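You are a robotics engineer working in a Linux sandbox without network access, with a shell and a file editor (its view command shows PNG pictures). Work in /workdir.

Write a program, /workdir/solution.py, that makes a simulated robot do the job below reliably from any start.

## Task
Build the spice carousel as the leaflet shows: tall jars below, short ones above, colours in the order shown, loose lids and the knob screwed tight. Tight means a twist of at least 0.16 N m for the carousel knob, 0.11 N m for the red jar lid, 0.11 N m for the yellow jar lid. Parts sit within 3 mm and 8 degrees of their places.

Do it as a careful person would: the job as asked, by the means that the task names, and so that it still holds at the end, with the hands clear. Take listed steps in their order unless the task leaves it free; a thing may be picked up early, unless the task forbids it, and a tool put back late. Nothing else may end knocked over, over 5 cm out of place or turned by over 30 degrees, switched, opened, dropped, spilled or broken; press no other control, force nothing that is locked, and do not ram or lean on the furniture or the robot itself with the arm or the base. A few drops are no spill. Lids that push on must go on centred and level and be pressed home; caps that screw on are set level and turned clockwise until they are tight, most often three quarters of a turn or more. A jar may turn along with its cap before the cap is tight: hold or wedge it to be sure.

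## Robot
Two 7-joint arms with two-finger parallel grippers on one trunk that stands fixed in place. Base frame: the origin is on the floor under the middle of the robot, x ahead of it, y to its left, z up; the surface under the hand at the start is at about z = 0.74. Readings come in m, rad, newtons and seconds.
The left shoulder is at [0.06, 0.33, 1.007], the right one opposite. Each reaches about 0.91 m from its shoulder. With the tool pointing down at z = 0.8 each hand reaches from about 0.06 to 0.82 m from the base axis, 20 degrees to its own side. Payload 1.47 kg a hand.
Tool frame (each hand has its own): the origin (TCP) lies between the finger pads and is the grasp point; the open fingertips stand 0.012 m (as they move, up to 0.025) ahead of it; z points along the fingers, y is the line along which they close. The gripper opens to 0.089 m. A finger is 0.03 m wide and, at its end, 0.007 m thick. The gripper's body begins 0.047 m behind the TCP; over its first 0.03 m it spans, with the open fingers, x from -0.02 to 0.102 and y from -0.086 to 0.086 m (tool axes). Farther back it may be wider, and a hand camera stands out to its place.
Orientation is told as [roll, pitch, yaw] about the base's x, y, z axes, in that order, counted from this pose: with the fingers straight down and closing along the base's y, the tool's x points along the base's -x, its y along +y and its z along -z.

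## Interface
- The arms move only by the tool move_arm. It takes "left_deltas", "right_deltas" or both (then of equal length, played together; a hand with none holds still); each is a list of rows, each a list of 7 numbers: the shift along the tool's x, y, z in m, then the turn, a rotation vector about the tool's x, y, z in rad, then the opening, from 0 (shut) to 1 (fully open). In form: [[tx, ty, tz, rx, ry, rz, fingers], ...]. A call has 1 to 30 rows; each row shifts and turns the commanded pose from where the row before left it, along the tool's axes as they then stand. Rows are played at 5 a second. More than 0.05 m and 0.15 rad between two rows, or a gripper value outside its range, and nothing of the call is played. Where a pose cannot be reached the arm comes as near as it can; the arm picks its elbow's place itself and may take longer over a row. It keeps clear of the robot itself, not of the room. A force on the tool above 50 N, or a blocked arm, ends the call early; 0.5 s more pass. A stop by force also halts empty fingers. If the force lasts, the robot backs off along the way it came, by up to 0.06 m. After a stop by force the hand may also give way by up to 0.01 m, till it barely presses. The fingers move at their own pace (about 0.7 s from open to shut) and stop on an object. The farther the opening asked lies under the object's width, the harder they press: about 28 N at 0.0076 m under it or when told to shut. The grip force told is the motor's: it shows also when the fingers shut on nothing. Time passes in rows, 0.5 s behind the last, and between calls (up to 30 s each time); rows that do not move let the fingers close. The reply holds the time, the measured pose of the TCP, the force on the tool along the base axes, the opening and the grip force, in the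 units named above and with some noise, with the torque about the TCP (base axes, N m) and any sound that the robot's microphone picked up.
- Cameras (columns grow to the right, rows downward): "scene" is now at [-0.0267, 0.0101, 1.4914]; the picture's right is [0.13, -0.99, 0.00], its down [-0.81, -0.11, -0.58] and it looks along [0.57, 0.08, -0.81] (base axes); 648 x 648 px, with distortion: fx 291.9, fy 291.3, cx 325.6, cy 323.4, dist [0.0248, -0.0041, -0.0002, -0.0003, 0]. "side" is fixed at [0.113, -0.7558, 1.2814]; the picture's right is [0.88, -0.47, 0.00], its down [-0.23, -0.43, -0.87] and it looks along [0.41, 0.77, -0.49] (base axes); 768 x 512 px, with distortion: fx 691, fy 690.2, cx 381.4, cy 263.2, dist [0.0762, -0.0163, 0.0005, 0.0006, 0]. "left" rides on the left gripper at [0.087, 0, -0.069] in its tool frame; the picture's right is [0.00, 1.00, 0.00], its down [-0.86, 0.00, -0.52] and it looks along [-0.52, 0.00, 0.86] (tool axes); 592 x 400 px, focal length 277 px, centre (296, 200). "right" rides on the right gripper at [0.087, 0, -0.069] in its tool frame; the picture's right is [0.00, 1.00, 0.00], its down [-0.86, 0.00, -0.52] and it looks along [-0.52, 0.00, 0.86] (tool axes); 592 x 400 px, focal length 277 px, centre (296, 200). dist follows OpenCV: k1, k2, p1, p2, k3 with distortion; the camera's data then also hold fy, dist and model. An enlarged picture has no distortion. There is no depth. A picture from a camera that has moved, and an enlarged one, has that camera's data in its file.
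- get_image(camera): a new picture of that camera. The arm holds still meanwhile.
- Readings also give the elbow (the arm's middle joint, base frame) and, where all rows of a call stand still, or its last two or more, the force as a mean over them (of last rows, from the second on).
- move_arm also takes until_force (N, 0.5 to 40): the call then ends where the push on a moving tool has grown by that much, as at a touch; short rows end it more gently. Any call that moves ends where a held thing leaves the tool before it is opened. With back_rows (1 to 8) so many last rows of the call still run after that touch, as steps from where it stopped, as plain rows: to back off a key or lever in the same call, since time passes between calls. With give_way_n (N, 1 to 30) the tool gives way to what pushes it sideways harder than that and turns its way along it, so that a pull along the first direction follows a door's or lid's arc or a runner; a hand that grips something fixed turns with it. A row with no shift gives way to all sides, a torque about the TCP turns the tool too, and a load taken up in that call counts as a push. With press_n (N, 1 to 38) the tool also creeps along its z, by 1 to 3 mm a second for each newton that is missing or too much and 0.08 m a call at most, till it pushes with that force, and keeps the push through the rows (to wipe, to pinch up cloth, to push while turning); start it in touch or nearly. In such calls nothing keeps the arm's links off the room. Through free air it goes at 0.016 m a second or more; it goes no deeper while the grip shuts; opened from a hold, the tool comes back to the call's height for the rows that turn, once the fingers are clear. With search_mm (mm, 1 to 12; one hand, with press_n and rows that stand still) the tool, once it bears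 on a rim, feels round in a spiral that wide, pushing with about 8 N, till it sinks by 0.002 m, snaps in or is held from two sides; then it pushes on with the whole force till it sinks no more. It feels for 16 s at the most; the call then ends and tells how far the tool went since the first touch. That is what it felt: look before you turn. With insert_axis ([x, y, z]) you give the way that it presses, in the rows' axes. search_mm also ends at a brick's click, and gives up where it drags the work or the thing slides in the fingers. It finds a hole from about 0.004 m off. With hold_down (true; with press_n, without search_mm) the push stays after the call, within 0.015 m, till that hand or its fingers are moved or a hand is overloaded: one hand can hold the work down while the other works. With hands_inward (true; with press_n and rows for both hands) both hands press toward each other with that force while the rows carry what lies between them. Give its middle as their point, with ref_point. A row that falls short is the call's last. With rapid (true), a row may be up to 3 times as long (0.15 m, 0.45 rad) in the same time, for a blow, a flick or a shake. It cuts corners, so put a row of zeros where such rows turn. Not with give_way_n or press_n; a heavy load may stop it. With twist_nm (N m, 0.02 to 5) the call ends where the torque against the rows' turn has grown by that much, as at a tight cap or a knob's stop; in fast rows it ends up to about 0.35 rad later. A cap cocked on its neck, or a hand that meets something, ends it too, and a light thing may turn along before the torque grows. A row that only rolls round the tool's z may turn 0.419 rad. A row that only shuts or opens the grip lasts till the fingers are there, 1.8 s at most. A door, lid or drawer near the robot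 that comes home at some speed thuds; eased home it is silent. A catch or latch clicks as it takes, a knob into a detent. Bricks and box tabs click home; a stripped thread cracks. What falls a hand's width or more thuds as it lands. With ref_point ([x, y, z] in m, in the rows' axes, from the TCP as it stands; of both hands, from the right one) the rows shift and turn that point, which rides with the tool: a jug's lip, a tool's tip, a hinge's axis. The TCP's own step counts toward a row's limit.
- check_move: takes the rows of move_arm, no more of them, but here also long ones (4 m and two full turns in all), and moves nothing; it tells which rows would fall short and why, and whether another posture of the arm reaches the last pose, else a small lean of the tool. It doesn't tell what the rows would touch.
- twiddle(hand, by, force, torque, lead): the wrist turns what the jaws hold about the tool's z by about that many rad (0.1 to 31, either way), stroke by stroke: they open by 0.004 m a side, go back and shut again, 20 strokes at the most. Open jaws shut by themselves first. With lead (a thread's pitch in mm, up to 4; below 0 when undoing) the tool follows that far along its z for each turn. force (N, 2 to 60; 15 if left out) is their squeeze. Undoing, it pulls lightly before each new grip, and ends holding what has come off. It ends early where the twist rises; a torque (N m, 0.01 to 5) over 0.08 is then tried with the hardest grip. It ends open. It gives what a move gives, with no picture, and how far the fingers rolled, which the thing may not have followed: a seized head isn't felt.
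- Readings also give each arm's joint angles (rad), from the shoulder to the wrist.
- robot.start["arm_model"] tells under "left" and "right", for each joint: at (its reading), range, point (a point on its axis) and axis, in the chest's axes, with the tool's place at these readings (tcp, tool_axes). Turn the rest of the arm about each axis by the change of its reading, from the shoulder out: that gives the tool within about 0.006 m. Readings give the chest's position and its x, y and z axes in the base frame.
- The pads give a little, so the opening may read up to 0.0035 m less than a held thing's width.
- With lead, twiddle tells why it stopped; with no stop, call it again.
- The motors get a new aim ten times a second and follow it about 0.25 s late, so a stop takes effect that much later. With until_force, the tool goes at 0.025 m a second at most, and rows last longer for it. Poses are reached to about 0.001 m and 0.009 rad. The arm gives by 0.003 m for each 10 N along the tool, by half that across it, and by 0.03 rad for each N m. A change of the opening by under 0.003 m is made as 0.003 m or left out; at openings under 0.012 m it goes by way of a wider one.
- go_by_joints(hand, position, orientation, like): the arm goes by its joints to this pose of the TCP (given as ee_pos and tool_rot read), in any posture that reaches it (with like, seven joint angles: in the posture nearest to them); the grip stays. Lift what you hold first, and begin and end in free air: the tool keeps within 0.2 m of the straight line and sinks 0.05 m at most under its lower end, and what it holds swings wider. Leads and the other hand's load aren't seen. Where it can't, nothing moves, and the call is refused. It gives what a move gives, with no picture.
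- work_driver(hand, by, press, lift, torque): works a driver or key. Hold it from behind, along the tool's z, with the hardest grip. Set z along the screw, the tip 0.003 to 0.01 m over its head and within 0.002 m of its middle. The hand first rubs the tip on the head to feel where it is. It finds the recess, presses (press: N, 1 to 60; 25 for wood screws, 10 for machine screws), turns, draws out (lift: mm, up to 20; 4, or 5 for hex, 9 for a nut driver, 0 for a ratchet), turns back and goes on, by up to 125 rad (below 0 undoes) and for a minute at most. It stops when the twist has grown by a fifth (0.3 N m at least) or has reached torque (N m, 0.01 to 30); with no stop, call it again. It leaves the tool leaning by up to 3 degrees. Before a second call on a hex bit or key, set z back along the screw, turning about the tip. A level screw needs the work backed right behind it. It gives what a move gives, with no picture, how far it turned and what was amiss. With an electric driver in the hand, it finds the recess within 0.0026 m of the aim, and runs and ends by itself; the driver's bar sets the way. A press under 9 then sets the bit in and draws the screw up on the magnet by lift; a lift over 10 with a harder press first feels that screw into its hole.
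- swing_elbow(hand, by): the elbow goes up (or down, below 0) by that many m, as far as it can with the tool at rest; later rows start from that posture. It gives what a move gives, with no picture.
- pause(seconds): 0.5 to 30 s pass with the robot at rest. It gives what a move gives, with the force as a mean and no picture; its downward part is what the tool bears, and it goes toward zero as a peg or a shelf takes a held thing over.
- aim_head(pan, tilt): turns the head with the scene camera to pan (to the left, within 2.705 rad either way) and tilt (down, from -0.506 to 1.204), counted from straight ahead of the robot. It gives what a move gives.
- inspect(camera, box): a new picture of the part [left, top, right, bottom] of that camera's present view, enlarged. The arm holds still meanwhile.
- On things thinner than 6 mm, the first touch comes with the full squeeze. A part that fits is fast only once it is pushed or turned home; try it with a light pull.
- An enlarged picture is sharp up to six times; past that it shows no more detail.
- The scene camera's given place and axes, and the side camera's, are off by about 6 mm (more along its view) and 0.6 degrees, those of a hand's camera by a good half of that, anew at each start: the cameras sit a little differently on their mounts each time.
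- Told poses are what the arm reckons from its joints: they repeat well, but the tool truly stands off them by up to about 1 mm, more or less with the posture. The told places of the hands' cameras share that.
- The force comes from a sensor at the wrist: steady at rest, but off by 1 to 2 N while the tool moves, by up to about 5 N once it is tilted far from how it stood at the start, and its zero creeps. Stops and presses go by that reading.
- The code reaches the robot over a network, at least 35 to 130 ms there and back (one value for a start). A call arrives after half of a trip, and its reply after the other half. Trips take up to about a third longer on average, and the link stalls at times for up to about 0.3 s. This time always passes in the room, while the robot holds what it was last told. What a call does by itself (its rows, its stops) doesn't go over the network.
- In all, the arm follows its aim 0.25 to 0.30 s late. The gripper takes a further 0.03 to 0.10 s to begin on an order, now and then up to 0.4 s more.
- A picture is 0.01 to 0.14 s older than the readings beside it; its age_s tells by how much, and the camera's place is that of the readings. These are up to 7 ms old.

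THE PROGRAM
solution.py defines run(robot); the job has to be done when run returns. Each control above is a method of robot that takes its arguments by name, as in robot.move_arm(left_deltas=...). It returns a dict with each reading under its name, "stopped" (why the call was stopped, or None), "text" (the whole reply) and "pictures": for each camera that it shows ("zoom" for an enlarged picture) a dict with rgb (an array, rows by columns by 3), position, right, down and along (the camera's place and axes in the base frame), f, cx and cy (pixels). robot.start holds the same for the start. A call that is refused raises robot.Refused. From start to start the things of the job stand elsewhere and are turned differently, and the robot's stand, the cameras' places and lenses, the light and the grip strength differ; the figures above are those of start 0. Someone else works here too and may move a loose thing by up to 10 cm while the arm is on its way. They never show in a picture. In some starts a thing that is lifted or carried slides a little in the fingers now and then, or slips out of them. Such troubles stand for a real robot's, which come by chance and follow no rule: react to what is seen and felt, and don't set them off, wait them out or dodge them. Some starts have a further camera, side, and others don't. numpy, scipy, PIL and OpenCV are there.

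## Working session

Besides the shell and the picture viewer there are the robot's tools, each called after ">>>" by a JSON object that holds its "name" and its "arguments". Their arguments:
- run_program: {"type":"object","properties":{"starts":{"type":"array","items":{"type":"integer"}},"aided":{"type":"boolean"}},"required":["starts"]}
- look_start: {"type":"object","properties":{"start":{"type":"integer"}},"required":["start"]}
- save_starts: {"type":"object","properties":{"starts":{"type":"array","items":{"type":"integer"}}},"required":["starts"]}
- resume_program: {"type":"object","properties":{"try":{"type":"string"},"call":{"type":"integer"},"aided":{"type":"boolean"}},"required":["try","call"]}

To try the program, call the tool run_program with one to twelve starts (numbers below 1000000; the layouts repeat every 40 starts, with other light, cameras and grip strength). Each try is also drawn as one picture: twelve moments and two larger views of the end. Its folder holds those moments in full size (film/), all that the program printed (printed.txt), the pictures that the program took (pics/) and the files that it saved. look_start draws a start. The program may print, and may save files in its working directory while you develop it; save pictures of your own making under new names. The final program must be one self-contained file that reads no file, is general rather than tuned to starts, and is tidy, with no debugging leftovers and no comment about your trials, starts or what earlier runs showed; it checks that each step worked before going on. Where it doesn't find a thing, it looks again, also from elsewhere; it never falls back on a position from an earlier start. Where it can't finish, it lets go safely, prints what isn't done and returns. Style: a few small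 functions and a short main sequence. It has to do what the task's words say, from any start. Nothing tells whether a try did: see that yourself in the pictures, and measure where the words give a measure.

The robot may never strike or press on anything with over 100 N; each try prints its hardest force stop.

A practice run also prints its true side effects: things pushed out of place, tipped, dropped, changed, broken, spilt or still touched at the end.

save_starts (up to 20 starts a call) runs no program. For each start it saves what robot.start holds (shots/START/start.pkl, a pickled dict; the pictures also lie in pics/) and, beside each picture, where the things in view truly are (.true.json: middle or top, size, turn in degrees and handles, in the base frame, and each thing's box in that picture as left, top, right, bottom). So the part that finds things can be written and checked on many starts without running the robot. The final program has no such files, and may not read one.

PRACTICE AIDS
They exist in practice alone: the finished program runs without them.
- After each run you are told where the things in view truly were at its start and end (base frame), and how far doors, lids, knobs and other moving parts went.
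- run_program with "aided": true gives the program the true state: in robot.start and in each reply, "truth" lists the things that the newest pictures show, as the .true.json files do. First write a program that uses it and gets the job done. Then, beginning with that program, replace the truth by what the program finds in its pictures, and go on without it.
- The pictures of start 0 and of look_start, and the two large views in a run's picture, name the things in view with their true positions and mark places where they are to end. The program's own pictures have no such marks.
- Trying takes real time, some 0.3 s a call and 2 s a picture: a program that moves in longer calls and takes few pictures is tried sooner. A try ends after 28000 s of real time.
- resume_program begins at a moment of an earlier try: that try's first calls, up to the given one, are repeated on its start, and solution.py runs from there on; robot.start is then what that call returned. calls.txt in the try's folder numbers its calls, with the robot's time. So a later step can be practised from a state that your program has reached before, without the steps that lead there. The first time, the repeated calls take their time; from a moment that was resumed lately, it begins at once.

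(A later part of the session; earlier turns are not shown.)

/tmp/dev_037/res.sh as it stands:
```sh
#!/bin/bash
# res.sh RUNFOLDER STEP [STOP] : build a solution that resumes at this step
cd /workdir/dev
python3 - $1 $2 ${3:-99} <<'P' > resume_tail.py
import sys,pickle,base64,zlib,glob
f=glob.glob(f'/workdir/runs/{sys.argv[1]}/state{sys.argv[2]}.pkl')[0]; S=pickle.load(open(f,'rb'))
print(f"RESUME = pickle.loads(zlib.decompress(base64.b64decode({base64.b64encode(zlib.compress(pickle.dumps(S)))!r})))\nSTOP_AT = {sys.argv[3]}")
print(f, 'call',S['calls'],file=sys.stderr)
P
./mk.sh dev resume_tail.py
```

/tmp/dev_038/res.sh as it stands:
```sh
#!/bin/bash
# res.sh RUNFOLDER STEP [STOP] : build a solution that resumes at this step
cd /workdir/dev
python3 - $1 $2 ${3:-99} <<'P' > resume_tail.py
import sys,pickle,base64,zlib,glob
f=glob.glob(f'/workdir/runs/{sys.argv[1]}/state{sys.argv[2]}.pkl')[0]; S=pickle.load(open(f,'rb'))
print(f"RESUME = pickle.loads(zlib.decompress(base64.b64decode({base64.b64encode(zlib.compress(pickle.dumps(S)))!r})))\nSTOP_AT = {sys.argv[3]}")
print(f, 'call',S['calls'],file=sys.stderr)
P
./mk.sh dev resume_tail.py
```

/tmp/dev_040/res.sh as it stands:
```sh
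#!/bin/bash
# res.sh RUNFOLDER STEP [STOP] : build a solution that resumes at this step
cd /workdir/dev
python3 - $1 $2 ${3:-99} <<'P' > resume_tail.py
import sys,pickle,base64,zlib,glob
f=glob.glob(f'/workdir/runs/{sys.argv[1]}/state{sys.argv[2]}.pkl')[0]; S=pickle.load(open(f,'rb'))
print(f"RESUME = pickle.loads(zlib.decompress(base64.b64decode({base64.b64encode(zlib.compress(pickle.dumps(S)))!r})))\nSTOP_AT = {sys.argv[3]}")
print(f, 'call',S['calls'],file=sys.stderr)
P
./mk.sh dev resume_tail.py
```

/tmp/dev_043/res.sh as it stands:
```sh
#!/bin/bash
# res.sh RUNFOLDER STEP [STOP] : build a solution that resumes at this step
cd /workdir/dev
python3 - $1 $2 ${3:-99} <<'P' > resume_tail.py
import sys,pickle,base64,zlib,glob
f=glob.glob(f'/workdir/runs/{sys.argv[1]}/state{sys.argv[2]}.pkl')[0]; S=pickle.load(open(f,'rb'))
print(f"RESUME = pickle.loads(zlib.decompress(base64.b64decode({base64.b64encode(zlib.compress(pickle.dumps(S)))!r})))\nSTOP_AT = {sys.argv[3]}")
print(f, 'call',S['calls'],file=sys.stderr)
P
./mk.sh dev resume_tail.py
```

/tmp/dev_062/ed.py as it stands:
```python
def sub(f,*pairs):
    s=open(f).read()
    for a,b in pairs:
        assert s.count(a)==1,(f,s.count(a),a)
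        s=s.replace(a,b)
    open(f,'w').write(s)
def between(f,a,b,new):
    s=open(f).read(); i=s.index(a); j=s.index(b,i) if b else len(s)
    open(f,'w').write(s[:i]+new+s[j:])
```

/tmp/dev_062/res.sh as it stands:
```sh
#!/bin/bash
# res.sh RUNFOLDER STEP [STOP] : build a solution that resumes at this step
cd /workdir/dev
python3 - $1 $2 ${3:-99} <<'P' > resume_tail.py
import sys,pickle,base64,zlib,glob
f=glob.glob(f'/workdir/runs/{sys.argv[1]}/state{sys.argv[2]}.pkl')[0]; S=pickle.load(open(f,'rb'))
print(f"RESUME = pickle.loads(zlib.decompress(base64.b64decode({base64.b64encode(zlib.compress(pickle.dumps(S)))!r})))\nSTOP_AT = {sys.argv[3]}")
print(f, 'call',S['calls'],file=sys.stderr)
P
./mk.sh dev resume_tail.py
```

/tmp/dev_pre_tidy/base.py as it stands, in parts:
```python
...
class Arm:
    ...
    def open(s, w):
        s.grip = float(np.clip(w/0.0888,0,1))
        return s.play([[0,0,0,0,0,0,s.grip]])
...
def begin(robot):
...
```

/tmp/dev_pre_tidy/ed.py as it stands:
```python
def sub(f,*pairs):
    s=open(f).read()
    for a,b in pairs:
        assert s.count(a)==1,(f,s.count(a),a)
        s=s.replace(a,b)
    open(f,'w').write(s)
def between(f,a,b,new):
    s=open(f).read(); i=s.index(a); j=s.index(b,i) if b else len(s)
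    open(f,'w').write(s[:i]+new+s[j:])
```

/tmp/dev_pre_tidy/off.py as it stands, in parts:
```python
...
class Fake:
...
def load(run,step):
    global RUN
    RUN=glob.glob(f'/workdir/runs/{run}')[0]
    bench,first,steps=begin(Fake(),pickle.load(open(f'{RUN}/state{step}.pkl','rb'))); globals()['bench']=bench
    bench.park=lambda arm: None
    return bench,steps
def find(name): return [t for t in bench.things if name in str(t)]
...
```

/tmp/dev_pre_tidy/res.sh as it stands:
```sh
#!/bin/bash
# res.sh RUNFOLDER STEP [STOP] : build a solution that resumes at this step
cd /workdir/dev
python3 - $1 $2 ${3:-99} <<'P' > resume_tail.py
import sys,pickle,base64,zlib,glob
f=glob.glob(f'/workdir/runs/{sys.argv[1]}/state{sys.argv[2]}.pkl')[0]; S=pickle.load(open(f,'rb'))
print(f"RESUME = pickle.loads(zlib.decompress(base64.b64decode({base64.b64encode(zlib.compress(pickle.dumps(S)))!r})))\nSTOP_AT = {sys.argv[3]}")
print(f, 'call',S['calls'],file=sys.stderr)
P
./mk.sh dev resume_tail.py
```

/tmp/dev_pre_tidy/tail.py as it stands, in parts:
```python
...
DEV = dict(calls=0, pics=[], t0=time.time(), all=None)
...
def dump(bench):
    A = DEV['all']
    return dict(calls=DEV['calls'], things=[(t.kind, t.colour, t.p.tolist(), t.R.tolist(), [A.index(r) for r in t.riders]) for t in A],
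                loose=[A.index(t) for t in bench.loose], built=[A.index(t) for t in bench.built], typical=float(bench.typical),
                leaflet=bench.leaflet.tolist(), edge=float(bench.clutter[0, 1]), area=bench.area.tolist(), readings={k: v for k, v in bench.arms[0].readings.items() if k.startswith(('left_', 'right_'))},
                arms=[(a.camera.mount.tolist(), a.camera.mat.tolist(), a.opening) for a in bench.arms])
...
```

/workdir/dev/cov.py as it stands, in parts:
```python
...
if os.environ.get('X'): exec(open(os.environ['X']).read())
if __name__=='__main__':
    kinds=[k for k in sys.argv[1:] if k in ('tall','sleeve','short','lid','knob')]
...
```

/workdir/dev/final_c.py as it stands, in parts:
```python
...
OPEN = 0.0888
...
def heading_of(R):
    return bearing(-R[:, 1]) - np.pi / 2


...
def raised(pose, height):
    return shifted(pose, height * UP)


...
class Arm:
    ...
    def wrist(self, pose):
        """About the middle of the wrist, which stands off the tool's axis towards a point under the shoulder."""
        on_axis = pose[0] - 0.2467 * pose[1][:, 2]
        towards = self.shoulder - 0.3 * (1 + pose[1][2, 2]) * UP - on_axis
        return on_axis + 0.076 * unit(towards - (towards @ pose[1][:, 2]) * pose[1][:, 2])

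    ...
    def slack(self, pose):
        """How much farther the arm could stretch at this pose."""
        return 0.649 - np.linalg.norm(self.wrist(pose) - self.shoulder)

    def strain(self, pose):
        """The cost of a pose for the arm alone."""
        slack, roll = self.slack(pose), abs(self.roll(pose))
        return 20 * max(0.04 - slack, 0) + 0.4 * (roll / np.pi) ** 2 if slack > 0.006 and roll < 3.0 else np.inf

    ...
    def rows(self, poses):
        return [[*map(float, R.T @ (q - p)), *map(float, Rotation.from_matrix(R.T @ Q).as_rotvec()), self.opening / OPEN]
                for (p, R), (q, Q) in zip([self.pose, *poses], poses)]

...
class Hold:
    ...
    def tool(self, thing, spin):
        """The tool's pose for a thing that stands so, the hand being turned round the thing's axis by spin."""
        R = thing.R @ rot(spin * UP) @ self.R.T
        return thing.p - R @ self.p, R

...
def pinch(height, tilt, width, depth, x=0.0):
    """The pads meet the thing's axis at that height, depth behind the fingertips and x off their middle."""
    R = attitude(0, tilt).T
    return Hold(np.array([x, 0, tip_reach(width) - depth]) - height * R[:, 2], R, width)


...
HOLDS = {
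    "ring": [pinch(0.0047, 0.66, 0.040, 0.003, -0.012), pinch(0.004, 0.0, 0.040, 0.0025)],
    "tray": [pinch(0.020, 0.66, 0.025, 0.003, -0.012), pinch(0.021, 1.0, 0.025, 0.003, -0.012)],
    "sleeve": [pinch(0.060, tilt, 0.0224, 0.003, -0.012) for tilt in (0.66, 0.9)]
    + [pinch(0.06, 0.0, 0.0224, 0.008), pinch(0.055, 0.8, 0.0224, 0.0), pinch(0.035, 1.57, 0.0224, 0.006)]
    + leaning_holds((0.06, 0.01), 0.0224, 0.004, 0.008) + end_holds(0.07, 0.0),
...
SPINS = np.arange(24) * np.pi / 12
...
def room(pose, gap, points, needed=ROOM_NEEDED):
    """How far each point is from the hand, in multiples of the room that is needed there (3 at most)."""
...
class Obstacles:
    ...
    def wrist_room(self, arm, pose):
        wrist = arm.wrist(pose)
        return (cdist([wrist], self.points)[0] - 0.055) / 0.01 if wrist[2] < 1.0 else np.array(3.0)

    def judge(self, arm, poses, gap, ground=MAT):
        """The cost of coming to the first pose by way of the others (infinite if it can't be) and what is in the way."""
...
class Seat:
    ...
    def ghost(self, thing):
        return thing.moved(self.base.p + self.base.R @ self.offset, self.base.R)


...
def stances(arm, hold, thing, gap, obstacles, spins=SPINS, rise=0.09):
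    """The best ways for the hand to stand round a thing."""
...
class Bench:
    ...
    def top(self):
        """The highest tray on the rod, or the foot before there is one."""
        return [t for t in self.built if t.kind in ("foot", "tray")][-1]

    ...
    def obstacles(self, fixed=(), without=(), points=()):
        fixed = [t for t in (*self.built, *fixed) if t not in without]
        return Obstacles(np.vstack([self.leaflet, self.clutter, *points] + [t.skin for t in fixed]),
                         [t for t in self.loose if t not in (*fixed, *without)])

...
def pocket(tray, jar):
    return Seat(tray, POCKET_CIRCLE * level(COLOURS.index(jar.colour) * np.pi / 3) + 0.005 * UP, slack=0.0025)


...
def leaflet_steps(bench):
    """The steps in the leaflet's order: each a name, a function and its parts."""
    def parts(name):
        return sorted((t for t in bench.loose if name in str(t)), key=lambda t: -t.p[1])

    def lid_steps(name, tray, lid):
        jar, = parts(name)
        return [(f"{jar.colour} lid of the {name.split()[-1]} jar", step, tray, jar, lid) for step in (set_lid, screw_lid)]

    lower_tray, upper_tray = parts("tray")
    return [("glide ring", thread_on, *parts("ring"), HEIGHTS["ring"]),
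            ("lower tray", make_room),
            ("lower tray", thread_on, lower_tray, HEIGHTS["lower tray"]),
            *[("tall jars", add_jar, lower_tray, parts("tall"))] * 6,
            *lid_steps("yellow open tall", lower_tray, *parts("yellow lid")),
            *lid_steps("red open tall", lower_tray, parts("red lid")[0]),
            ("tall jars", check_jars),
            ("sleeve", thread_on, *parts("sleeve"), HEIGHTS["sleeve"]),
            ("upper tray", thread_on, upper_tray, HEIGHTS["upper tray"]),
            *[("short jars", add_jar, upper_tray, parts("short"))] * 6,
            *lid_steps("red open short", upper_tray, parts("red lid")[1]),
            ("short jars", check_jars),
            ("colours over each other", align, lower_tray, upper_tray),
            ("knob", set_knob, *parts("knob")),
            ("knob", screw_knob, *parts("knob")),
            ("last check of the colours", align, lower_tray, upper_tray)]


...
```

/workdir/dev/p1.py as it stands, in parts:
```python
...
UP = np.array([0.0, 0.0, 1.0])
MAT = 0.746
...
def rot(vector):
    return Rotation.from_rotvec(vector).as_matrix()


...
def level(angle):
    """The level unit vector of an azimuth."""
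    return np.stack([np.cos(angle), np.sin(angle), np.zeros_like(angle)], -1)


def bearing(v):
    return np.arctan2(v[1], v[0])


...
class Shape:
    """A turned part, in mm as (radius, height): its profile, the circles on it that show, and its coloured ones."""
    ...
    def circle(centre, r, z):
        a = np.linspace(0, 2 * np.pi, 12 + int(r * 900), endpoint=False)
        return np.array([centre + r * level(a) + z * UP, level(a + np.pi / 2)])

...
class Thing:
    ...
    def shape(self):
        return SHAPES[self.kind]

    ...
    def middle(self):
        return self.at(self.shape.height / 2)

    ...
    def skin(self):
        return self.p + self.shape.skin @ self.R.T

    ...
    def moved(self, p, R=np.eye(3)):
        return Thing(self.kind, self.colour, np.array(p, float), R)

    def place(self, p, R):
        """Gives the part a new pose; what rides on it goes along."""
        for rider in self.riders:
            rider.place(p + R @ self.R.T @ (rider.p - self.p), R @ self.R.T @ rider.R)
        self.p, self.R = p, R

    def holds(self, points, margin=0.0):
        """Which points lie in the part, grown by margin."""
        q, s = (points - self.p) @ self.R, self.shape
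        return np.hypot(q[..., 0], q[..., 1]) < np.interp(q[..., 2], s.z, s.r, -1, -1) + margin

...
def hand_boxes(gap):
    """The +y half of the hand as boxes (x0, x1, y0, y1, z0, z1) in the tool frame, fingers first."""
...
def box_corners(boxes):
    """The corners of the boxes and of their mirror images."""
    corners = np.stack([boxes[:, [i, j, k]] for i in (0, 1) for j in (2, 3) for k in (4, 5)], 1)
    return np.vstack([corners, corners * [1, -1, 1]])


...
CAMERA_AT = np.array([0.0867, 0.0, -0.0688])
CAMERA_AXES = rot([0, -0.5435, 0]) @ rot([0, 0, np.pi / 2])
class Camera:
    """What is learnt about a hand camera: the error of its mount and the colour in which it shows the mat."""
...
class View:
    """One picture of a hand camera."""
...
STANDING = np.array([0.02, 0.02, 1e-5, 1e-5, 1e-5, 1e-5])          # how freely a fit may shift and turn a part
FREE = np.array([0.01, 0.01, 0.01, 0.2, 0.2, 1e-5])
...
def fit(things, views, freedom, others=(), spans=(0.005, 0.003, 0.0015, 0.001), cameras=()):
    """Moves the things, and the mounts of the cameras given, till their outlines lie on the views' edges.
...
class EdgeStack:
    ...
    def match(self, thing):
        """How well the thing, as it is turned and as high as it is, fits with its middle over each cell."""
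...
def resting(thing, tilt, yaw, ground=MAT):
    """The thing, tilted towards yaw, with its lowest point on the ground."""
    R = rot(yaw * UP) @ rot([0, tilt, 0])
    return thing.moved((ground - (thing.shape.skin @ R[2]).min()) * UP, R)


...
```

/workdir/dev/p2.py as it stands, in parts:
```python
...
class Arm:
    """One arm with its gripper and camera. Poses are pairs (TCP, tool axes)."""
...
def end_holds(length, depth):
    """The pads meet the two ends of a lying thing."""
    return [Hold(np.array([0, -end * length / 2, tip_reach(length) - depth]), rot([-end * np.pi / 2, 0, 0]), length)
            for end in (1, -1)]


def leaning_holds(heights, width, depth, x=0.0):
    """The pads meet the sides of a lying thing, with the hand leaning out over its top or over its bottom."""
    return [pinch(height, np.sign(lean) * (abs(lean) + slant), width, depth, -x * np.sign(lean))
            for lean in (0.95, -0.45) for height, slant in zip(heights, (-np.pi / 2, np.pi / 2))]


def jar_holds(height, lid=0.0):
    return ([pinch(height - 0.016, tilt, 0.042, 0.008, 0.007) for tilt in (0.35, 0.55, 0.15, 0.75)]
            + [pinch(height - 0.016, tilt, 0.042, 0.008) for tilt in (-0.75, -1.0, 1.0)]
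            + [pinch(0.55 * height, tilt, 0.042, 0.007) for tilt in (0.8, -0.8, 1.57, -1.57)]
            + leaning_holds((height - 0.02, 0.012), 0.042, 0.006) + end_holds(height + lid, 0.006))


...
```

```bash
cd /workdir/dev; cat ../runs/070_start193/pics/$(ls ../runs/070_start193/pics | grep json | sort -n | tail -1) | head -c 600; sed -n '/^class Camera/,/^def fit/p' p1.py
```

```text
{"position": [0.5496, -0.0105, 1.1289], "right": [0.5458, -0.8379, 0.0001], "down": [-0.7852, -0.5116, -0.3489], "along": [0.2924, 0.1903, -0.9371], "f": 277.0, "cx": 296.0, "cy": 200.0, "age_s": 0.026}class Camera:
    """What is learnt about a hand camera: the error of its mount and the colour in which it shows the mat."""

    def __init__(self):
        self.mount = np.zeros(6)
        self.mat = np.ones(3)


class View:
    """One picture of a hand camera."""

    def __init__(self, picture, camera, tool_p, tool_R, gap):
        self.camera, self.tool_p, self.tool_R, self.gap = camera, tool_p, tool_R, gap
        self.f, self.centre = picture["f"], np.array([picture["cx"], picture["cy"]]) - 0.5
        self.image = cv2.GaussianBlur(np.float32(picture["rgb"]), (0, 0), 0.7) + 5
        self.update()

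    def update(self):
        """Places the camera by what is known of its mount, and masks the fingers."""
        self.p = self.tool_p + self.tool_R @ (CAMERA_AT + CAMERA_AXES @ self.camera.mount[:3])
        self.R = self.tool_R @ CAMERA_AXES @ rot(self.camera.mount[3:])
        self.clear = np.pad(np.ones(np.array(self.image.shape[:2]) - 6, np.float32), 3)
        for corners in box_corners(hand_boxes(self.gap)[:6] + [-0.001, 0.001] * 3):
            pixels = self.project(self.tool_p + corners @ self.tool_R.T)
            cv2.fillConvexPoly(self.clear, cv2.convexHull(np.int32(pixels)), 0)

    def project(self, points):
        q = (points - self.p) @ self.R
        return self.centre + self.f * q[..., :2] / np.maximum(q[..., 2:], 0.005)

    def sample(self, image, pixels):
        return cv2.remap(image, np.float32(pixels), None, cv2.INTER_LINEAR)

    def shows(self, points):
        return self.sample(self.clear, self.project(points)[None])[0] > 0.99 if len(points) else np.zeros(0, bool)

    def flat(self, image, corner, size, z):
        """The image as laid on the level plane z: a grid of size (nx, ny) that starts at corner."""
        K = np.array([[self.f, 0, self.centre[0]], [0, self.f, self.centre[1]], [0, 0, 1]])
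        H = K @ self.R.T @ np.column_stack([[0, CELL, 0], [CELL, 0, 0], np.r_[corner, z] - self.p])
        return cv2.warpPerspective(image, H, size[::-1], flags=cv2.INTER_LINEAR | cv2.WARP_INVERSE_MAP)

    def edges(self, thing, others, span):
        """Looks up to span across the thing's outline for edges: points, normals, edge pixels, weights."""
        points, tangents = thing.outline(self.p, others)
        shown = self.shows(points)
        if shown.sum() < 8:
            return None
        points, u = points[shown], self.project(points[shown])
        normals = unit(self.project(points + 1e-4 * tangents[shown]) - u)[:, ::-1] * [1, -1]
        span = max(span * self.f / np.linalg.norm(thing.middle - self.p), 1.5)
        offsets = np.arange(-np.ceil(span) - 1, np.ceil(span) + 1.1, 0.5)
        lines = u[:, None] + offsets[:, None] * normals[:, None]
        along = normals[:, None, ::-1] * [1, -1]
        colours = sum(self.sample(self.image, lines + k * along) for k in (-1, 0, 1)) / 3
        slope = np.linalg.norm(colours[:, 2:] - colours[:, :-2], axis=2)
        a, b, c, offsets = slope[:, :-2], slope[:, 1:-1], slope[:, 2:], offsets[2:-2]
        peaks = np.where((b >= a) & (b > c) & (self.sample(self.clear, lines[:, 2:-2]) > 0.99), b, 0)
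        best = np.arange(len(u)), np.argmax(np.sqrt(peaks) * np.exp(-0.7 * (offsets / span) ** 2), 1)
        shift = offsets[best[1]] + 0.25 * (a - c)[best] / np.minimum((a - 2 * b + c)[best], -1e-6)
        contrast = peaks[best] / (colours[:, 2:-2][best].mean(1) + 15)
        return points, normals, u + np.clip(shift, -span, span)[:, None] * normals, np.minimum(contrast / 0.12, 1) ** 2


STANDING = np.array([0.02, 0.02, 1e-5, 1e-5, 1e-5, 1e-5])          # how freely a fit may shift and turn a part
FREE = np.array([0.01, 0.01, 0.01, 0.2, 0.2, 1e-5])
MOUNT = np.array([0.004, 0.004, 0.004, 0.01, 0.01, 0.01])


def fit(things, views, freedom, others=(), spans=(0.005, 0.003, 0.0015, 0.001), cameras=()):
```

```bash
cd /workdir/dev; cat > d6.py <<'E'
import time,json
exec(open('off.py').read())
def log(*a): print(*a)
bench,steps=load('065_start153',20)
print([(str(t),t.middle) for t in bench.things if t.kind in('foot','knob','lid')])
D='/workdir/runs/070_start193/pics/'
fs=sorted(glob.glob(D+'*.json'),key=lambda f:int(os.path.basename(f).split('_')[0]))[-14:]
cams={'left':Camera(),'right':Camera()}; views=[]
for f in fs:
    j=json.load(open(f)); R=np.array([j['right'],j['down'],j['along']]).T@CAMERA_AXES.T
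    j['rgb']=cv2.imread(f[:-4]+'png')[...,::-1].copy()
    views.append(View(j,cams['left' if 'left' in f else 'right'],np.array(j['position'])-R@CAMERA_AT,R,OPEN)); views[-1].rgb=j['rgb']
calibrate
d=np.r_[[0.63,0.041]-bench.foot.p[:2],0]; print(d)
for t in bench.things:
    if not(t.is_jar and t in bench.built): t.place(t.p+d,t.R)
bench.leaflet=bench.leaflet+d
chili,=find('open short'); top=bench.top
for jar in list(top.riders): top.riders.remove(jar); bench.built.remove(jar); bench.loose.append(jar)
g,=find('green short')
top.place(top.p,rot((bearing(np.array([0.687,0.025])-top.p[:2])-2*np.pi/3)*UP))
for jar in find('short'):
    if jar.colour not in('red','yellow'):
        q=pocket(top,jar).ghost(jar); jar.place(q.p,q.R); top.riders.append(jar); bench.loose.remove(jar); bench.built.append(jar)
y,=find('yellow short'); y.place(np.array([0.567,-0.368,MAT]),np.eye(3))
low=[t for t in bench.built if t.kind=='tray'][0]; low.place(low.p,rot(np.radians(150)*UP))
fit([top,y],views,STANDING,[],(0.012,0.008,0.005,0.003,0.002),list(cams.values()))
best=[]
for yaw in np.arange(12)*np.pi/6:
    g=resting(chili,1.57,yaw); g=g.moved(g.p+np.r_[[0.566,-0.048]-g.middle[:2],0],g.R); best.append((fit([g],views,FREE,bench.built,(0.007,0.004,0.002,0.001))[0],g))
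s,g=max(best,key=lambda b:b[0]); chili.place(g.p,g.R); print(s/bench.typical,g.middle,g.R[:,2],top.p)
pickle.dump((g.p,g.R),open('chili.pkl','wb'))
here=bench.obstacles(fixed=[chili])
print([(round(s.cost,2),i,arm.name,[str(b) for b in s.blockers]) for i,hold in enumerate(HOLDS[chili.kind]) for arm in bench.arms for s in stances(arm,hold,chili,min(hold.width+0.013,OPEN),here)[:1]])
for i,hold in enumerate(HOLDS[chili.kind]):
    best=[]
    for spin in SPINS:
        pose=hold.tool(chili,spin)
        if pose[1][2,2]<-0.4 and abs(pose[1][2,1])<0.3:
            heights=(pose[0][2]+box_corners(hand_boxes(hold.width+0.013))@pose[1][2]).min(1).reshape(2,-1)-MAT
            best.append((round(min(room(raised(pose,h),hold.width+0.013,np.vstack([t.skin for t in bench.built])).min() for h in (0,.025,.05,.075,.1)),2),round(room(pose,hold.width+0.013,np.vstack([t.skin for t in bench.built])).min(),2),round(heading_of(pose[1]),2),round(-pose[1][2,2],2),[round(a.strain(pose),2) for a in bench.arms],round(heights[:,:2].min()*1000,1),round(heights[:,2:].min()*1000,1)))
    if best: print(i,max(best))
E
python3 d6.py 2>&1 | sed 's/np.float64//g'
```

```text
[('wood foot', array([0.6293, 0.0421, 0.8315])), ('wood knob', array([ 0.3738, -0.0162,  0.7611])), ('red lid', array([ 0.3675, -0.3454,  0.753 ]))]
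[ 0.0007 -0.0011  0.    ]
0.8585196387267601 [ 0.5675 -0.048   0.7662] [-0.3636  0.9308 -0.0367] [0.6312 0.0401 0.872 ]
[]
1 ((0.0), (0.0), (-4.33), (0.47), [(0.27), (0.08)], (1.2), (-35.3))
3 ((0.0), (0.0), (-4.33), (0.63), [(0.27), (0.08)], (1.1), (-11.5))
4 ((0.0), (0.0), (-1.19), (0.63), [(0.01), (0.12)], (-4.1), (17.5))
5 ((0.0), (0.0), (-1.19), (0.79), [(0.01), (0.12)], (-2.4), (25.1))
6 ((0.0), (0.0), (-4.33), (0.79), [(0.27), (0.08)], (-2.4), (15.9))
7 ((0.0), (0.0), (-4.33), (0.67), [(0.27), (0.08)], (-2.8), (-9.2))
8 ((0.0), (0.0), (-1.19), (0.67), [(0.01), (0.12)], (-2.8), (20.0))
9 ((0.0), (0.0), (-4.33), (0.96), [(0.27), (0.08)], (5.5), (39.1))
10 ((0.0), (0.0), (-1.19), (0.96), [(0.01), (0.12)], (5.5), (39.1))
11 ((0.0), (0.0), (-1.19), (0.53), [(0.01), (0.12)], (-3.4), (14.5))
12 ((2.43), (2.7), (-4.33), (0.59), [inf, (0.09)], (-2.2), (17.8))
13 ((0.0), (0.0), (-4.33), (0.85), [(0.27), (0.08)], (0.6), (30.3))
14 ((0.0), (0.0), (-1.19), (0.88), [(0.61), (0.11)], (2.2), (33.0))
15 ((0.0), (0.0), (-2.77), (1.0), [(0.18), inf], (15.2), (52.8))
16 ((0.0), (0.0), (0.37), (1.0), [(0.04), (0.0)], (15.2), (52.8))
```

```bash
cd /workdir/dev; sed -i 's/if best: print(i,max(best))/if i==12: print(i,*best,sep="\\n")/' d6.py; cat >> d6.py <<'E'
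print(chili.R, chili.skin[:,2].min())
hold=HOLDS[chili.kind][12]; arm=bench.arms[1]
for spin in SPINS:
    pose=hold.tool(chili,spin)
    if pose[1][2,2]<-0.4 and abs(pose[1][2,1])<0.3:
        print(round(spin,2),pose[0],round(arm.slack(raised(pose,0.09)),3),here.judge(arm,[raised(pose,h) for h in (0,0.025,0.05,0.075,0.1)],0.055,MAT-0.002),arm.wrist(pose),here.wrist_room(arm,pose).min()); why(arm,pose,0.055,[chili]); print(room(pose,0.055,chili.skin).min())
E
python3 d6.py 2>&1 | sed 's/np.float64//g'
```

```text
[('wood foot', array([0.6293, 0.0421, 0.8315])), ('wood knob', array([ 0.3738, -0.0162,  0.7611])), ('red lid', array([ 0.3675, -0.3454,  0.753 ]))]
[ 0.0007 -0.0011  0.    ]
0.8585196387267601 [ 0.5675 -0.048   0.7662] [-0.3636  0.9308 -0.0367] [0.6312 0.0401 0.872 ]
[]
12
((0.0), (0.18), (-4.34), (0.61), [inf, (0.09)], (6.2), (30.1))
((1.8), (1.96), (-4.35), (0.59), [inf, (0.09)], (-2.0), (18.2))
((2.43), (2.7), (-4.33), (0.59), [inf, (0.09)], (-2.2), (17.8))
[[ 0.0168 -0.9314 -0.3636]
 [-0.0329 -0.364   0.9308]
 [-0.9993 -0.0037 -0.0367]] 0.7447816387328128
0.0 [ 0.5776 -0.0739  0.7774] 0.129 (inf, []) [ 0.5759 -0.279   0.9342] 9.56172979425646
right head -4.34 slack 0.125 roll 1.48 low 6.2 30.1 [('wood tray', 0.18)]
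3.0
0.26 [ 0.58   -0.073   0.7771] 0.088 (inf, []) [ 0.6173 -0.2733  0.9356] 10.568893353791111
right head -4.35 slack 0.084 roll 1.47 low -2.0 18.2 [('wood tray', 1.96), ('leaf', (1.9719128785681797))]
3.0
6.02 [ 0.5751 -0.0749  0.777 ] 0.169 (inf, []) [ 0.5365 -0.285   0.9221] 8.429508548485149
right head -4.33 slack 0.163 roll 1.49 low -2.2 17.8 []
3.0
```

```bash
cd /workdir/dev; cat > cov2.py <<'E'
import sys,time
from multiprocessing import Pool
exec(open('off.py').read())
def log(*a): pass
if os.environ.get('X'): exec(open(os.environ['X']).read())
RUNS=os.environ.get('RUNS','065_start153').split()
AZ=np.pi+np.array([-1.6,-1.2,-0.8,-0.4,0,0.4,0.8,1.2,1.6]); YAW=np.arange(24)*np.pi/12+0.05
def one(a):
    run,kind,step,az=a
    bench,steps=load(run,step); thing=[t for t in bench.loose if t.kind.endswith(kind.split()[-1])][0]; thing.kind=kind
    bench.loose=[thing]; row=''
    for yaw in YAW:
        g=resting(thing,1.47 if kind=='knob' else 1.57,az+yaw)
        for r in np.arange(0.08,0.2,0.001):
            h=g.moved(g.p+np.r_[(bench.foot.p+r*level(az)-g.middle)[:2],0],g.R)
            if not any(t.holds(h.skin,0.0).any() or h.holds(t.skin,0.0).any() for t in bench.built): break
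        thing.place(h.p,h.R); here=bench.obstacles(fixed=[thing])
        c=[(s.cost,i) for i,hold in enumerate(HOLDS[thing.kind]) for arm in bench.arms for s in stances(arm,hold,thing,min(hold.width+0.013,OPEN),here)[:1]]
        row+='.' if not c else '0123456789abcdefghijklmnopqrstuvwxyz'[min(c)[1]]
    return row
if __name__=='__main__':
  for run in RUNS:
    for kind,step in [(k.replace('_',' '),int(s)) for k,s in (a.split(':') for a in sys.argv[1:])]:
        with Pool(2) as P: R=P.map(one,[(run,kind,step,az) for az in AZ],1)
        print(run,kind,'holes',sum(r.count('.') for r in R))
        if not os.environ.get('Q'):
            for az,r in zip(AZ,R): print(f'  {az-np.pi:5.1f}',r)
E
time python3 cov2.py open_short:20 short:20 open_tall:8 sleeve:14 knob:26
```

```text
065_start153 open short holes 1
   -1.6 b88bfffffeecccccggggg668
   -1.2 b88bfffffeccccccggggg688
   -0.8 bbbbffffccccccccgggggbbb
   -0.4 888bffffecccccccgggggb88
    0.0 bb84fffffcccccccgggggb8b
    0.4 b88bffffccccccccgggggb8b
    0.8 888bffffccccccccgggggb88
    1.2 8886ffffcccccccegggggb88
    1.6 86ddfffgccccceeegggf.b88
065_start153 short holes 1
   -1.6 b88bfffffeecccccfgggg668
   -1.2 b88bfffffecccccccgggg688
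   -0.8 bbbbfffffccccccccggggbbb
   -0.4 888bfffffcccccccgggggb88
    0.0 bb84fffffcccccccgggggb8b
    0.4 b88bffffccccccccgggggb8b
    0.8 8884ffffccccccccgggggb88
    1.2 8886ffffcccccccegggggb88
    1.6 86ddfffgccccceeegggf.b88
065_start153 open tall holes 0
   -1.6 88885ffffeeecccccggggd66
   -1.2 88885fffeecccccccggg6688
   -0.8 88885fffcccccccccggg5888
   -0.4 88885ffccccccccccggg5888
    0.0 88885ffccccccccccggg5888
    0.4 88885ffccccccccccggg5888
    0.8 a8895fffcccccccccggg5888
    1.2 8886dffcccccccceeggg5888
    1.6 85dffffcccccceeggggf5888
065_start153 sleeve holes 42
   -1.6 5555.99..8866666.aa..775
   -1.2 5555.99.98666666.aa.a755
   -0.8 5555.99.66666666aaa.5555
   -0.4 5555999..6666666aaa.5555
    0.0 5555..9..6666666..a.5555
    0.4 5555..9.66666666..a.5555
    0.8 5555.99.96666666.aa.a555
    1.2 5557.99.66666668.aa.5555
    1.6 57..9999.66668..aaaa5555
065_start153 knob holes 52
   -1.6 7770.66...888888855..007
   -1.2 7770.66.88888888855..077
   -0.8 7770..6.88888888855..777
   -0.4 7770..6.88888888855..777
    0.0 7770..6.888888888.5..777
    0.4 7770.66.88888888.55..777
    0.8 7770.66.88888888855..077
    1.2 7770..6.8888888..55..777
    1.6 70....6.88888...555..777
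real	1m48.754s
user	2m51.793s
sys	0m25.281s
```

```bash
cd /workdir/dev; cat >> d6.py <<'E'
print('boxes')
for spin in (-0.26,-0.13,0,0.13,0.26):
    pose=hold.tool(chili,spin)
    for t in [t for t in bench.built if t.kind=='tray']:
        P=np.vstack([Shape.circle(t.p,0.085,z)[0] for z in (0,0.005)]); P=np.vstack([t.p+(P-t.p)@rot(a*UP) for a in np.linspace(0,0.07,5)])
        res=[]
        for h in np.arange(0,0.1,0.004):
            q=(P-raised(pose,h)[0])@pose[1]; q[:,1]=abs(q[:,1]); B=hand_boxes(0.055)
            d=np.linalg.norm(np.maximum(np.maximum(B[:,None,0::2]-q,q-B[:,None,1::2]),0),axis=2).min(1); res.append(d)
        res=np.array(res); print(spin,round(t.p[2],3),(res.min(0)*1000).round(1),res.min(1).argmin()*4)
E
python3 d6.py 2>&1 | sed 's/np.float64//g' | sed -n '/boxes/,$p'
```

```text
boxes
-0.26 0.772 [  3.2   7.8  34.6  43.8  53.4  63.8 101.3 105.7 111.5 117.5 215.4] 0
-0.26 0.872 [  0.7   4.2  20.9  27.   30.7  35.7  61.   91.3  52.1  74.4 159. ] 88
-0.13 0.772 [  0.6   4.7  30.6  38.8  47.3  59.2  96.5 102.2 107.9 113.5 209.9] 0
-0.13 0.872 [  0.    2.8  18.5  25.3  29.5  31.8  56.   87.4  40.3  63.5 151.1] 92
0 0.772 [  0.    2.2  26.4  33.7  41.4  54.4  91.2  98.4 103.6 109.  204. ] 0
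0 0.872 [  0.    2.   16.7  24.1  28.9  28.7  52.3  84.   29.1  53.3 144.1] 96
0.13 0.772 [  0.    2.   21.8  28.4  35.3  49.2  85.6  94.4  98.7 104.  197.6] 0
0.13 0.872 [  1.1   4.6  15.3  23.4  28.6  26.5  49.7  81.   18.6  43.7 138.2] 96
0.26 0.772 [  0.    2.   17.2  24.7  30.9  43.5  79.6  90.5  92.9  98.5 190.8] 4
0.26 0.872 [  3.9   8.4  14.4  23.1  28.7  25.   48.3  78.4   8.8  35.1 133.8] 96
```

```bash
cd /workdir/dev; python3 - <<'E'
import re,glob
from collections import Counter
C=Counter(); T=Counter(); n=0; rows=[]
for f in sorted(glob.glob('/workdir/runs/0[3-6]*/log.txt')):
    run=f.split('/')[3]
    if int(run[:3])<37: continue
    L=open(f).read().split('\n')
    if not any(l.startswith('== 0 ') for l in L): continue
    n+=1; last=None
    for i,l in enumerate(L):
        m=re.match(r'\[\d+/\d+\] take (\w+) ((?:open )?\w+)',l)
        if m: last=m[2].split()[-1]; T[last]+=1
        if l.startswith('Trouble') and ('left the tool' in l or 'slipped out' in l):
            C[last]+=1
            if last in('lid','sleeve','knob','tray','ring'):
                nxt=next((x for x in L[i:] if ' take ' in x and last in x or x.startswith('FAILED')),'')
                rows.append((run,last,nxt[:70]))
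print(n,C,T)
for r in rows: print(*r)
E
for r in 044 063 064; do grep -l FAILED ../runs/${r}_*/log.txt | while read f; do echo $f; grep -E "^Trouble|^FAILED" $f | cut -c1-110 | uniq; done; done
```

```text
156 Counter({'short': 26, 'tall': 25, 'tray': 6, 'knob': 4, 'sleeve': 2, 'lid': 2}) Counter({'tall': 1080, 'short': 866, 'lid': 415, 'tray': 286, 'knob': 188, 'ring': 166, 'sleeve': 156})
038_start37 tray [108/32] take wood tray [0.7073 0.1203 0.761 ] left hold 0 head -0.99 
040_start50 knob [1062/128] take wood knob [0.5057 0.0044 0.761 ] right hold 4 head 1.1
044_start102 sleeve [644/108] take white sleeve [ 0.378  -0.1374  0.781 ] right hold 0 hea
044_start104 knob [1018/134] take wood knob [0.575  0.1848 0.776 ] left hold 0 head -0.2
044_start108 lid 
044_start108 lid 
046_start107 tray [113/32] take wood tray [0.8101 0.1568 0.761 ] left hold 0 head -0.15 
062_start74 tray [111/32] take wood tray [0.8171 0.2492 0.761 ] left hold 0 head 0.55 -
064_start129 tray [113/32] take wood tray [0.7468 0.1802 0.761 ] left hold 0 head 0.06 -
064_start129 tray [727/114] take wood tray [ 0.7791 -0.1981  0.761 ] right hold 0 head 0
065_start160 knob [1022/145] take wood knob [ 0.4594 -0.0144  0.7605] right hold 0 head 
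065_start160 knob [1082/162] take wood knob [0.5183 0.0128 0.7603] right hold 6 head -2.
068_start178 sleeve [855/143] take white sleeve [ 0.5532 -0.2628  0.781 ] right hold 0 hea
068_start179 tray [107/32] take wood tray [0.75  0.274 0.761] left hold 0 head -1.23 -0.
../runs/044_start103/log.txt
Trouble: the wood foot isn't where it should be
Trouble: no way to move the red lid
FAILED 10 red lid of the tall jar troubles 5 resurveys 4
../runs/064_start147/log.txt
Trouble: the right arm was stopped: stopped in row 5 (right hand): the held thing left the tool; the commanded
Trouble: can't find the black short jar
FAILED 20 short jars troubles 4 resurveys 3grep: ../runs/063_*/log.txt: No such file or directory
```

```bash
cd /workdir/dev; cat > cov3.py <<'E'
import sys,time
from multiprocessing import Pool
exec(open('off.py').read())
def log(*a): pass
def extra(height):
    return [pinch(h,t,0.042,d,x) for h,t,d,x in [(0.008,0.95+np.pi/2,0.004,0),(0.006,0.95+np.pi/2,0.002,-0.004),(0.012,1.1+np.pi/2,0.003,-0.004),(0.008,0.7+np.pi/2,0.003,-0.005),(height-0.02,-0.95+np.pi/2,0.002,0.005),(height-0.02,0.95-np.pi/2,0.002,-0.005)]]
YAW=np.arange(72)*np.pi/36+0.02
def one(a):
    kind,step,pen=a
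    bench,steps=load('065_start153',step); thing=[t for t in bench.loose if t.kind.endswith(kind.split()[-1])][0]; thing.kind=kind
    bench.loose=[thing]; rows=['']*8; az=np.pi+0.9; rng=np.random.default_rng(1)
    for yaw in YAW:
        g=resting(thing,1.57,az+yaw)
        for r in np.arange(0.08,0.2,0.001):
            h=g.moved(g.p+np.r_[(bench.foot.p+r*level(az)-g.middle)[:2],0],g.R)
            if not any(t.holds(h.skin,0.0).any() or h.holds(t.skin,0.0).any() for t in bench.built): break
        thing.place(h.p-pen*level(az)-0.001*UP,h.R); here=bench.obstacles(fixed=[thing])
        f=lambda holds,spins: [(s.cost,i) for i,hold in enumerate(holds) for arm in bench.arms for s in stances(arm,hold,thing,min(hold.width+0.013,OPEN),here,spins)[:1]]
        c=f(HOLDS[kind],SPINS); rows[0]+='.' if not c else '0123456789abcdefghijklmnopqrstuvwxyz'[min(c)[1]]
        rows[1]+=' ' if c else '+' if f(HOLDS[kind],SPINS+np.pi/24) else '.'
        for k,hd in enumerate(extra(thing.shape.height)): rows[2+k]+=' ' if c else '+' if f([hd],SPINS) else '.'
    return a,rows
if __name__=='__main__':
    with Pool(2) as P: R=P.map(one,[(k,s,p) for k,s in (('open short',20),('short',20),('open tall',8)) for p in (0.001,0.003)],1)
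    for a,rows in R: print(a,*[r for r in rows if r.strip()],sep='\n')
E
time python3 cov3.py
```

```text
('open short', 20, 0.001)
8888888bbbbffffffffffffffcccccccccccccccccccccccgggggggggggggg4bb8888888
('open short', 20, 0.003)
8888888bb6.fffffffffffff..cccccccccccccccccccccc..ggggggggggg.44bb888888
          +             .+                      ..           +          
          .             ++                      ..           .          
          .             ++                      ++           .          
          .             ++                      +.           .          
          .             ++                      +.           .          
          .             ..                      ..           .          
          +             ..                      ..           +          
('short', 20, 0.001)
88888888bb4fffffffffffffcccccccccccccccccccccccggggggggggggggg4bb8888888
('short', 20, 0.003)
8888888bb44fffffffffffffccccccccccccccccccccccccggggggggggggg.4bbb888888
                                                             +          
                                                             .          
                                                             .          
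                                                             .          
                                                             .          
                                                             .          
                                                             +          
('open tall', 8, 0.001)
88888888888556ffffffffccccccccccccccccccccccccccceggggggggg5558888888888
('open tall', 8, 0.003)
8888888888555ffffffffffcccccccccccccccccccccccccceggggggggg5558888888888
real	0m43.742s
user	1m15.082s
sys	0m8.881s
```

```bash
cd /workdir/dev; python3 - <<'E'
exec(open('ed.py').read())
sub('p2.py',("""            + leaning_holds((height - 0.02, 0.012), 0.042, 0.006) + end_holds(height + lid, 0.006))""",
"""            + leaning_holds((height - 0.02, 0.012), 0.042, 0.006) + end_holds(height + lid, 0.006)
            + leaning_holds((height - 0.02, 0.006), 0.042, 0.002, 0.004))"""))
E
cat > mk193.py <<'E'
import time,json
exec(open('off.py').read())
def log(*a): pass
D='/workdir/runs/070_start193/pics/'
fs=[f for f in sorted(glob.glob(D+'*.json'),key=lambda f:int(os.path.basename(f).split('_')[0])) if not os.path.basename(f).startswith('000')]
def view(f,arm):
    j=json.load(open(f)); R=np.array([j['right'],j['down'],j['along']]).T@CAMERA_AXES.T
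    j['rgb']=cv2.imread(f[:-4]+'png')[...,::-1].copy()
    return View(j,arm.camera,np.array(j['position'])-R@CAMERA_AT,R,OPEN)
it=iter(fs)
Arm.look=lambda arm: view(next(it),arm)
Arm.play=lambda *a,**k: False
Arm.flight=lambda *a: []
Arm.pose=property(lambda a: a.rest)
bench,first,steps=begin(Fake(),None)
for t in bench.things: print(t,t.middle,round(t.tilt,2))
def build(t,p,R=np.eye(3)): t.place(np.array(p),R); bench.loose.remove(t); bench.built.append(t)
F=bench.foot.p; low,top=sorted(find('tray'),key=lambda t:-t.p[1])
build(find('ring')[0],F+0.018*UP); build(low,F+0.026*UP,rot(np.radians(150)*UP))
def put(tray,j): q=pocket(tray,j).ghost(j); build(j,q.p,q.R); tray.riders.append(j)
for j in find('tall'): put(low,j); j.kind='tall'
bench.loose.remove(find('yellow lid')[0]); bench.loose.remove(sorted(find('red lid'),key=lambda t:-t.p[1])[0])
build(find('sleeve')[0],F+0.056*UP); build(top,F+0.126*UP,rot((bearing(np.array([0.687,0.025])-F[:2])-2*np.pi/3)*UP))
for j in find('short'):
    if j.colour not in('red','yellow'): put(top,j)
k,=find('knob'); print('knob',k.middle)
DEV['calls']=928
pickle.dump(dict(dump(bench),step=20,first=first),open('/workdir/runs/070_start193/state20.pkl','wb'))
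chili,=find('open short'); chili.place(*pickle.load(open('chili.pkl','rb')))
here=bench.obstacles(fixed=[chili])
print([(round(s.cost,2),i,arm.name,[str(b) for b in s.blockers]) for i,hold in enumerate(HOLDS[chili.kind]) for arm in bench.arms for s in stances(arm,hold,chili,min(hold.width+0.013,OPEN),here)[:1]])
E
time python3 mk193.py
```

```text
wood foot [0.63   0.0412 0.8315] 0.0
wood knob [ 0.3736 -0.0161  0.7609] 1.44
wood tray [ 0.6354 -0.1739  0.761 ] 0.0
wood tray [0.6786 0.2813 0.761 ] 0.0
white ring [0.4921 0.0559 0.75  ] 0.0
white sleeve [0.4354 0.0229 0.781 ] 0.0
yellow lid [ 0.3841 -0.276   0.753 ] 0.0
red lid [0.4173 0.2124 0.753 ] 0.0
red lid [ 0.3667 -0.3455  0.753 ] 0.0
red open tall jar [0.4939 0.3828 0.787 ] 0.0
yellow open tall jar [0.5024 0.164  0.787 ] 0.0
green tall jar [0.5008 0.2327 0.788 ] 0.0
blue tall jar [0.401  0.3877 0.788 ] 0.0
black tall jar [0.5347 0.5391 0.7613] 1.59
white tall jar [0.3862 0.2964 0.788 ] 0.0
red open short jar [ 0.4959 -0.1561  0.772 ] 0.0
yellow short jar [ 0.5656 -0.3676  0.773 ] 0.0
green short jar [ 0.4779 -0.0628  0.773 ] 0.0
blue short jar [ 0.4354 -0.365   0.773 ] 0.0
black short jar [ 0.415  -0.1945  0.773 ] 0.0
white short jar [ 0.506  -0.2893  0.773 ] 0.0
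knob [ 0.3736 -0.0161  0.7609]
[(np.float64(0.1), 18, 'right', []), (np.float64(0.64), 20, 'right', [])]
real	0m37.236s
user	0m38.076s
sys	0m0.364s
```

```bash
cd /workdir/dev; ./res.sh 070_start193 20 22
```

```text
1885 ../solution.py/workdir/runs/070_start193/state20.pkl call 928
```

>>> {"name": "resume_program", "arguments": {"try": "070_start193", "call": 928, "aided": false}}

```text
start 193: the program ran to its end; ended at 1716 s after 248 calls; force stops 0; side effects: none; picture: runs/071_start193/film.png
truly, at the start (base frame, m): carousel foot middle [0.63, 0.041, 0.831], turned -91.0 degrees; glide ring middle [0.492, 0.056, 0.75], turned -57.0 degrees; spacer sleeve middle [0.436, 0.023, 0.781], turned 177.0 degrees; carousel tray middle [0.678, 0.281, 0.761], turned 18.0 degrees; paprika jar middle [0.493, 0.383, 0.787], turned 154.0 degrees; cumin jar middle [0.502, 0.164, 0.787], turned 94.0 degrees; oregano jar middle [0.501, 0.233, 0.788], turned 74.0 degrees; salt jar middle [0.4, 0.387, 0.788], turned 165.0 degrees; pepper jar middle [0.533, 0.54, 0.761], turned 175.0 degrees; garlic jar middle [0.386, 0.296, 0.788], turned -37.0 degrees; carousel tray middle [0.636, -0.174, 0.761], turned -91.0 degrees; chili jar middle [0.497, -0.156, 0.772], turned 94.0 degrees; turmeric jar middle [0.567, -0.368, 0.773], turned -172.0 degrees; coriander jar middle [0.478, -0.063, 0.773], turned 97.0 degrees; thyme jar middle [0.437, -0.365, 0.773], turned -30.0 degrees; cloves jar middle [0.416, -0.195, 0.773], turned 131.0 degrees
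truly, at the end (base frame, m): carousel foot middle [0.63, 0.041, 0.831], turned -91.0 degrees; glide ring middle [0.63, 0.041, 0.768], turned 11.0 degrees; spacer sleeve middle [0.631, 0.041, 0.837], turned 117.0 degrees; carousel tray middle [0.631, 0.041, 0.787], turned -1.0 degrees; paprika jar middle [0.581, 0.07, 0.818], turned 112.0 degrees; cumin jar middle [0.58, 0.011, 0.818], turned 145.0 degrees; oregano jar middle [0.629, -0.017, 0.819], turned 168.0 degrees; salt jar middle [0.68, 0.011, 0.819], turned -69.0 degrees; pepper jar middle [0.681, 0.07, 0.819], turned 131.0 degrees; garlic jar middle [0.631, 0.099, 0.819], turned -121.0 degrees; carousel tray middle [0.63, 0.042, 0.887], turned 17.0 degrees; chili jar middle [0.574, 0.055, 0.903], turned -64.0 degrees; turmeric jar middle [0.591, -0.002, 0.904], turned -133.0 degrees; coriander jar middle [0.647, -0.014, 0.904], turned -177.0 degrees; thyme jar middle [0.687, 0.029, 0.904], turned 120.0 degrees; cloves jar middle [0.669, 0.085, 0.904], turned -30.0 degrees
DONE troubles 1 resurveys 2
```

```bash
cd /workdir; grep -v refit runs/071_start193/log.txt | cut -c1-150
```

```text
== 20 short jars call 928 clock 1318.3 real 578
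[928/-1] costs red 0.22 yellow 2.22
[928/-1] take red open short jar [ 0.4959 -0.1561  0.772 ] right hold 0 head 0.52 0.77 cost 0.0 0.0
[932/0]    confirm red open short jar 0.25 [2.5 1.2 3. ] 3.056 None
[932/0] resurvey
[966/14]    confirm red open short jar 0.09 [-0.9141 -0.8134  0.0014] 0.0 white
[966/14] Replan
[966/14] costs red inf yellow 2.18
[966/14] set aside red open short jar [ 0.5664 -0.0479  0.7665] -> [ 0.5   -0.08   0.767] 1.6
[966/14] take red open short jar [ 0.5664 -0.0479  0.7665] right hold 20 head -1.19 -0.0 cost 0.84 0.91
[995/18]    in hand 1.06 [-1.9 -0.5 -0.6] 0.0422
[1000/18]    lowered False [ 0.0849 -0.0294  0.1527] [ 0.1 -0.9  2. ]
[1004/19]    confirm red open short jar 0.89 [ 0.8  2.5 -1.9] 1.619 red
[1004/19] set aside red open short jar [ 0.5009 -0.0776  0.7653] -> [ 0.48  -0.02   0.772] 0.0
[1004/19] take red open short jar [ 0.5009 -0.0776  0.7653] right hold 4 head 0.03 -4.19 cost 0.02 0.08
[1016/21]    swung right [-0.1 -0.4  0.7  2.5 -0.8  0.3  1.3] [ 0.8 -0.3  0.   2.6  0.   0.1  0.5] [-0. -0. -0.]
Trouble: the right arm was stopped: stopped in row 6 (right hand): the held thing left the tool; the commanded pose is now the measured one
[1034/22] resurvey
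[1066/36]    confirm red open short jar 0.28 [-1.6 -1.3  1. ] 1.358 white
[1066/36] costs red 0.59 yellow 2.19
[1066/36] set aside red open short jar [ 0.4885 -0.0702  0.7653] -> [ 0.48  -0.02   0.772] 0.0
[1066/36] take red open short jar [ 0.4885 -0.0702  0.7653] right hold 4 head 0.12 -4.19 cost 0.01 0.08
[1090/40]    in hand 0.98 [ 0.5 -0.2 -0. ] 0.041
[1092/40]    lowered False [-0.5374 -0.1574 -0.3172] [-2.1 -1.5  2.4]
[1096/41] take red open short jar [ 0.4797 -0.0198  0.772 ] right hold 0 head 0.79 0.76 cost 0.0 0.01
[1120/45]    in hand 1.06 [ 0.6  0.2 -0.3] 0.0422
[1125/45]    lowered False [-0.0749  0.2254 -1.2405] [-0.2 -0.4 -0.9]
== 21 short jars call 1129 clock 1655.8 real 773
[1129/46] costs yellow 2.21
[1129/46] turn -0.999 by red open short jar right 2
[1146/48] take yellow short jar [ 0.5665 -0.368   0.773 ] right hold 0 head 0.26 0.83 cost 0.0 0.01
[1162/50]    in hand 1.03 [0.3 0.  0.4] 0.0429
[1167/50]    lowered False [-0.0011 -0.1449 -0.856 ] [ 0.  -0.8  0.2]
DONE troubles 1 resurveys 2
```

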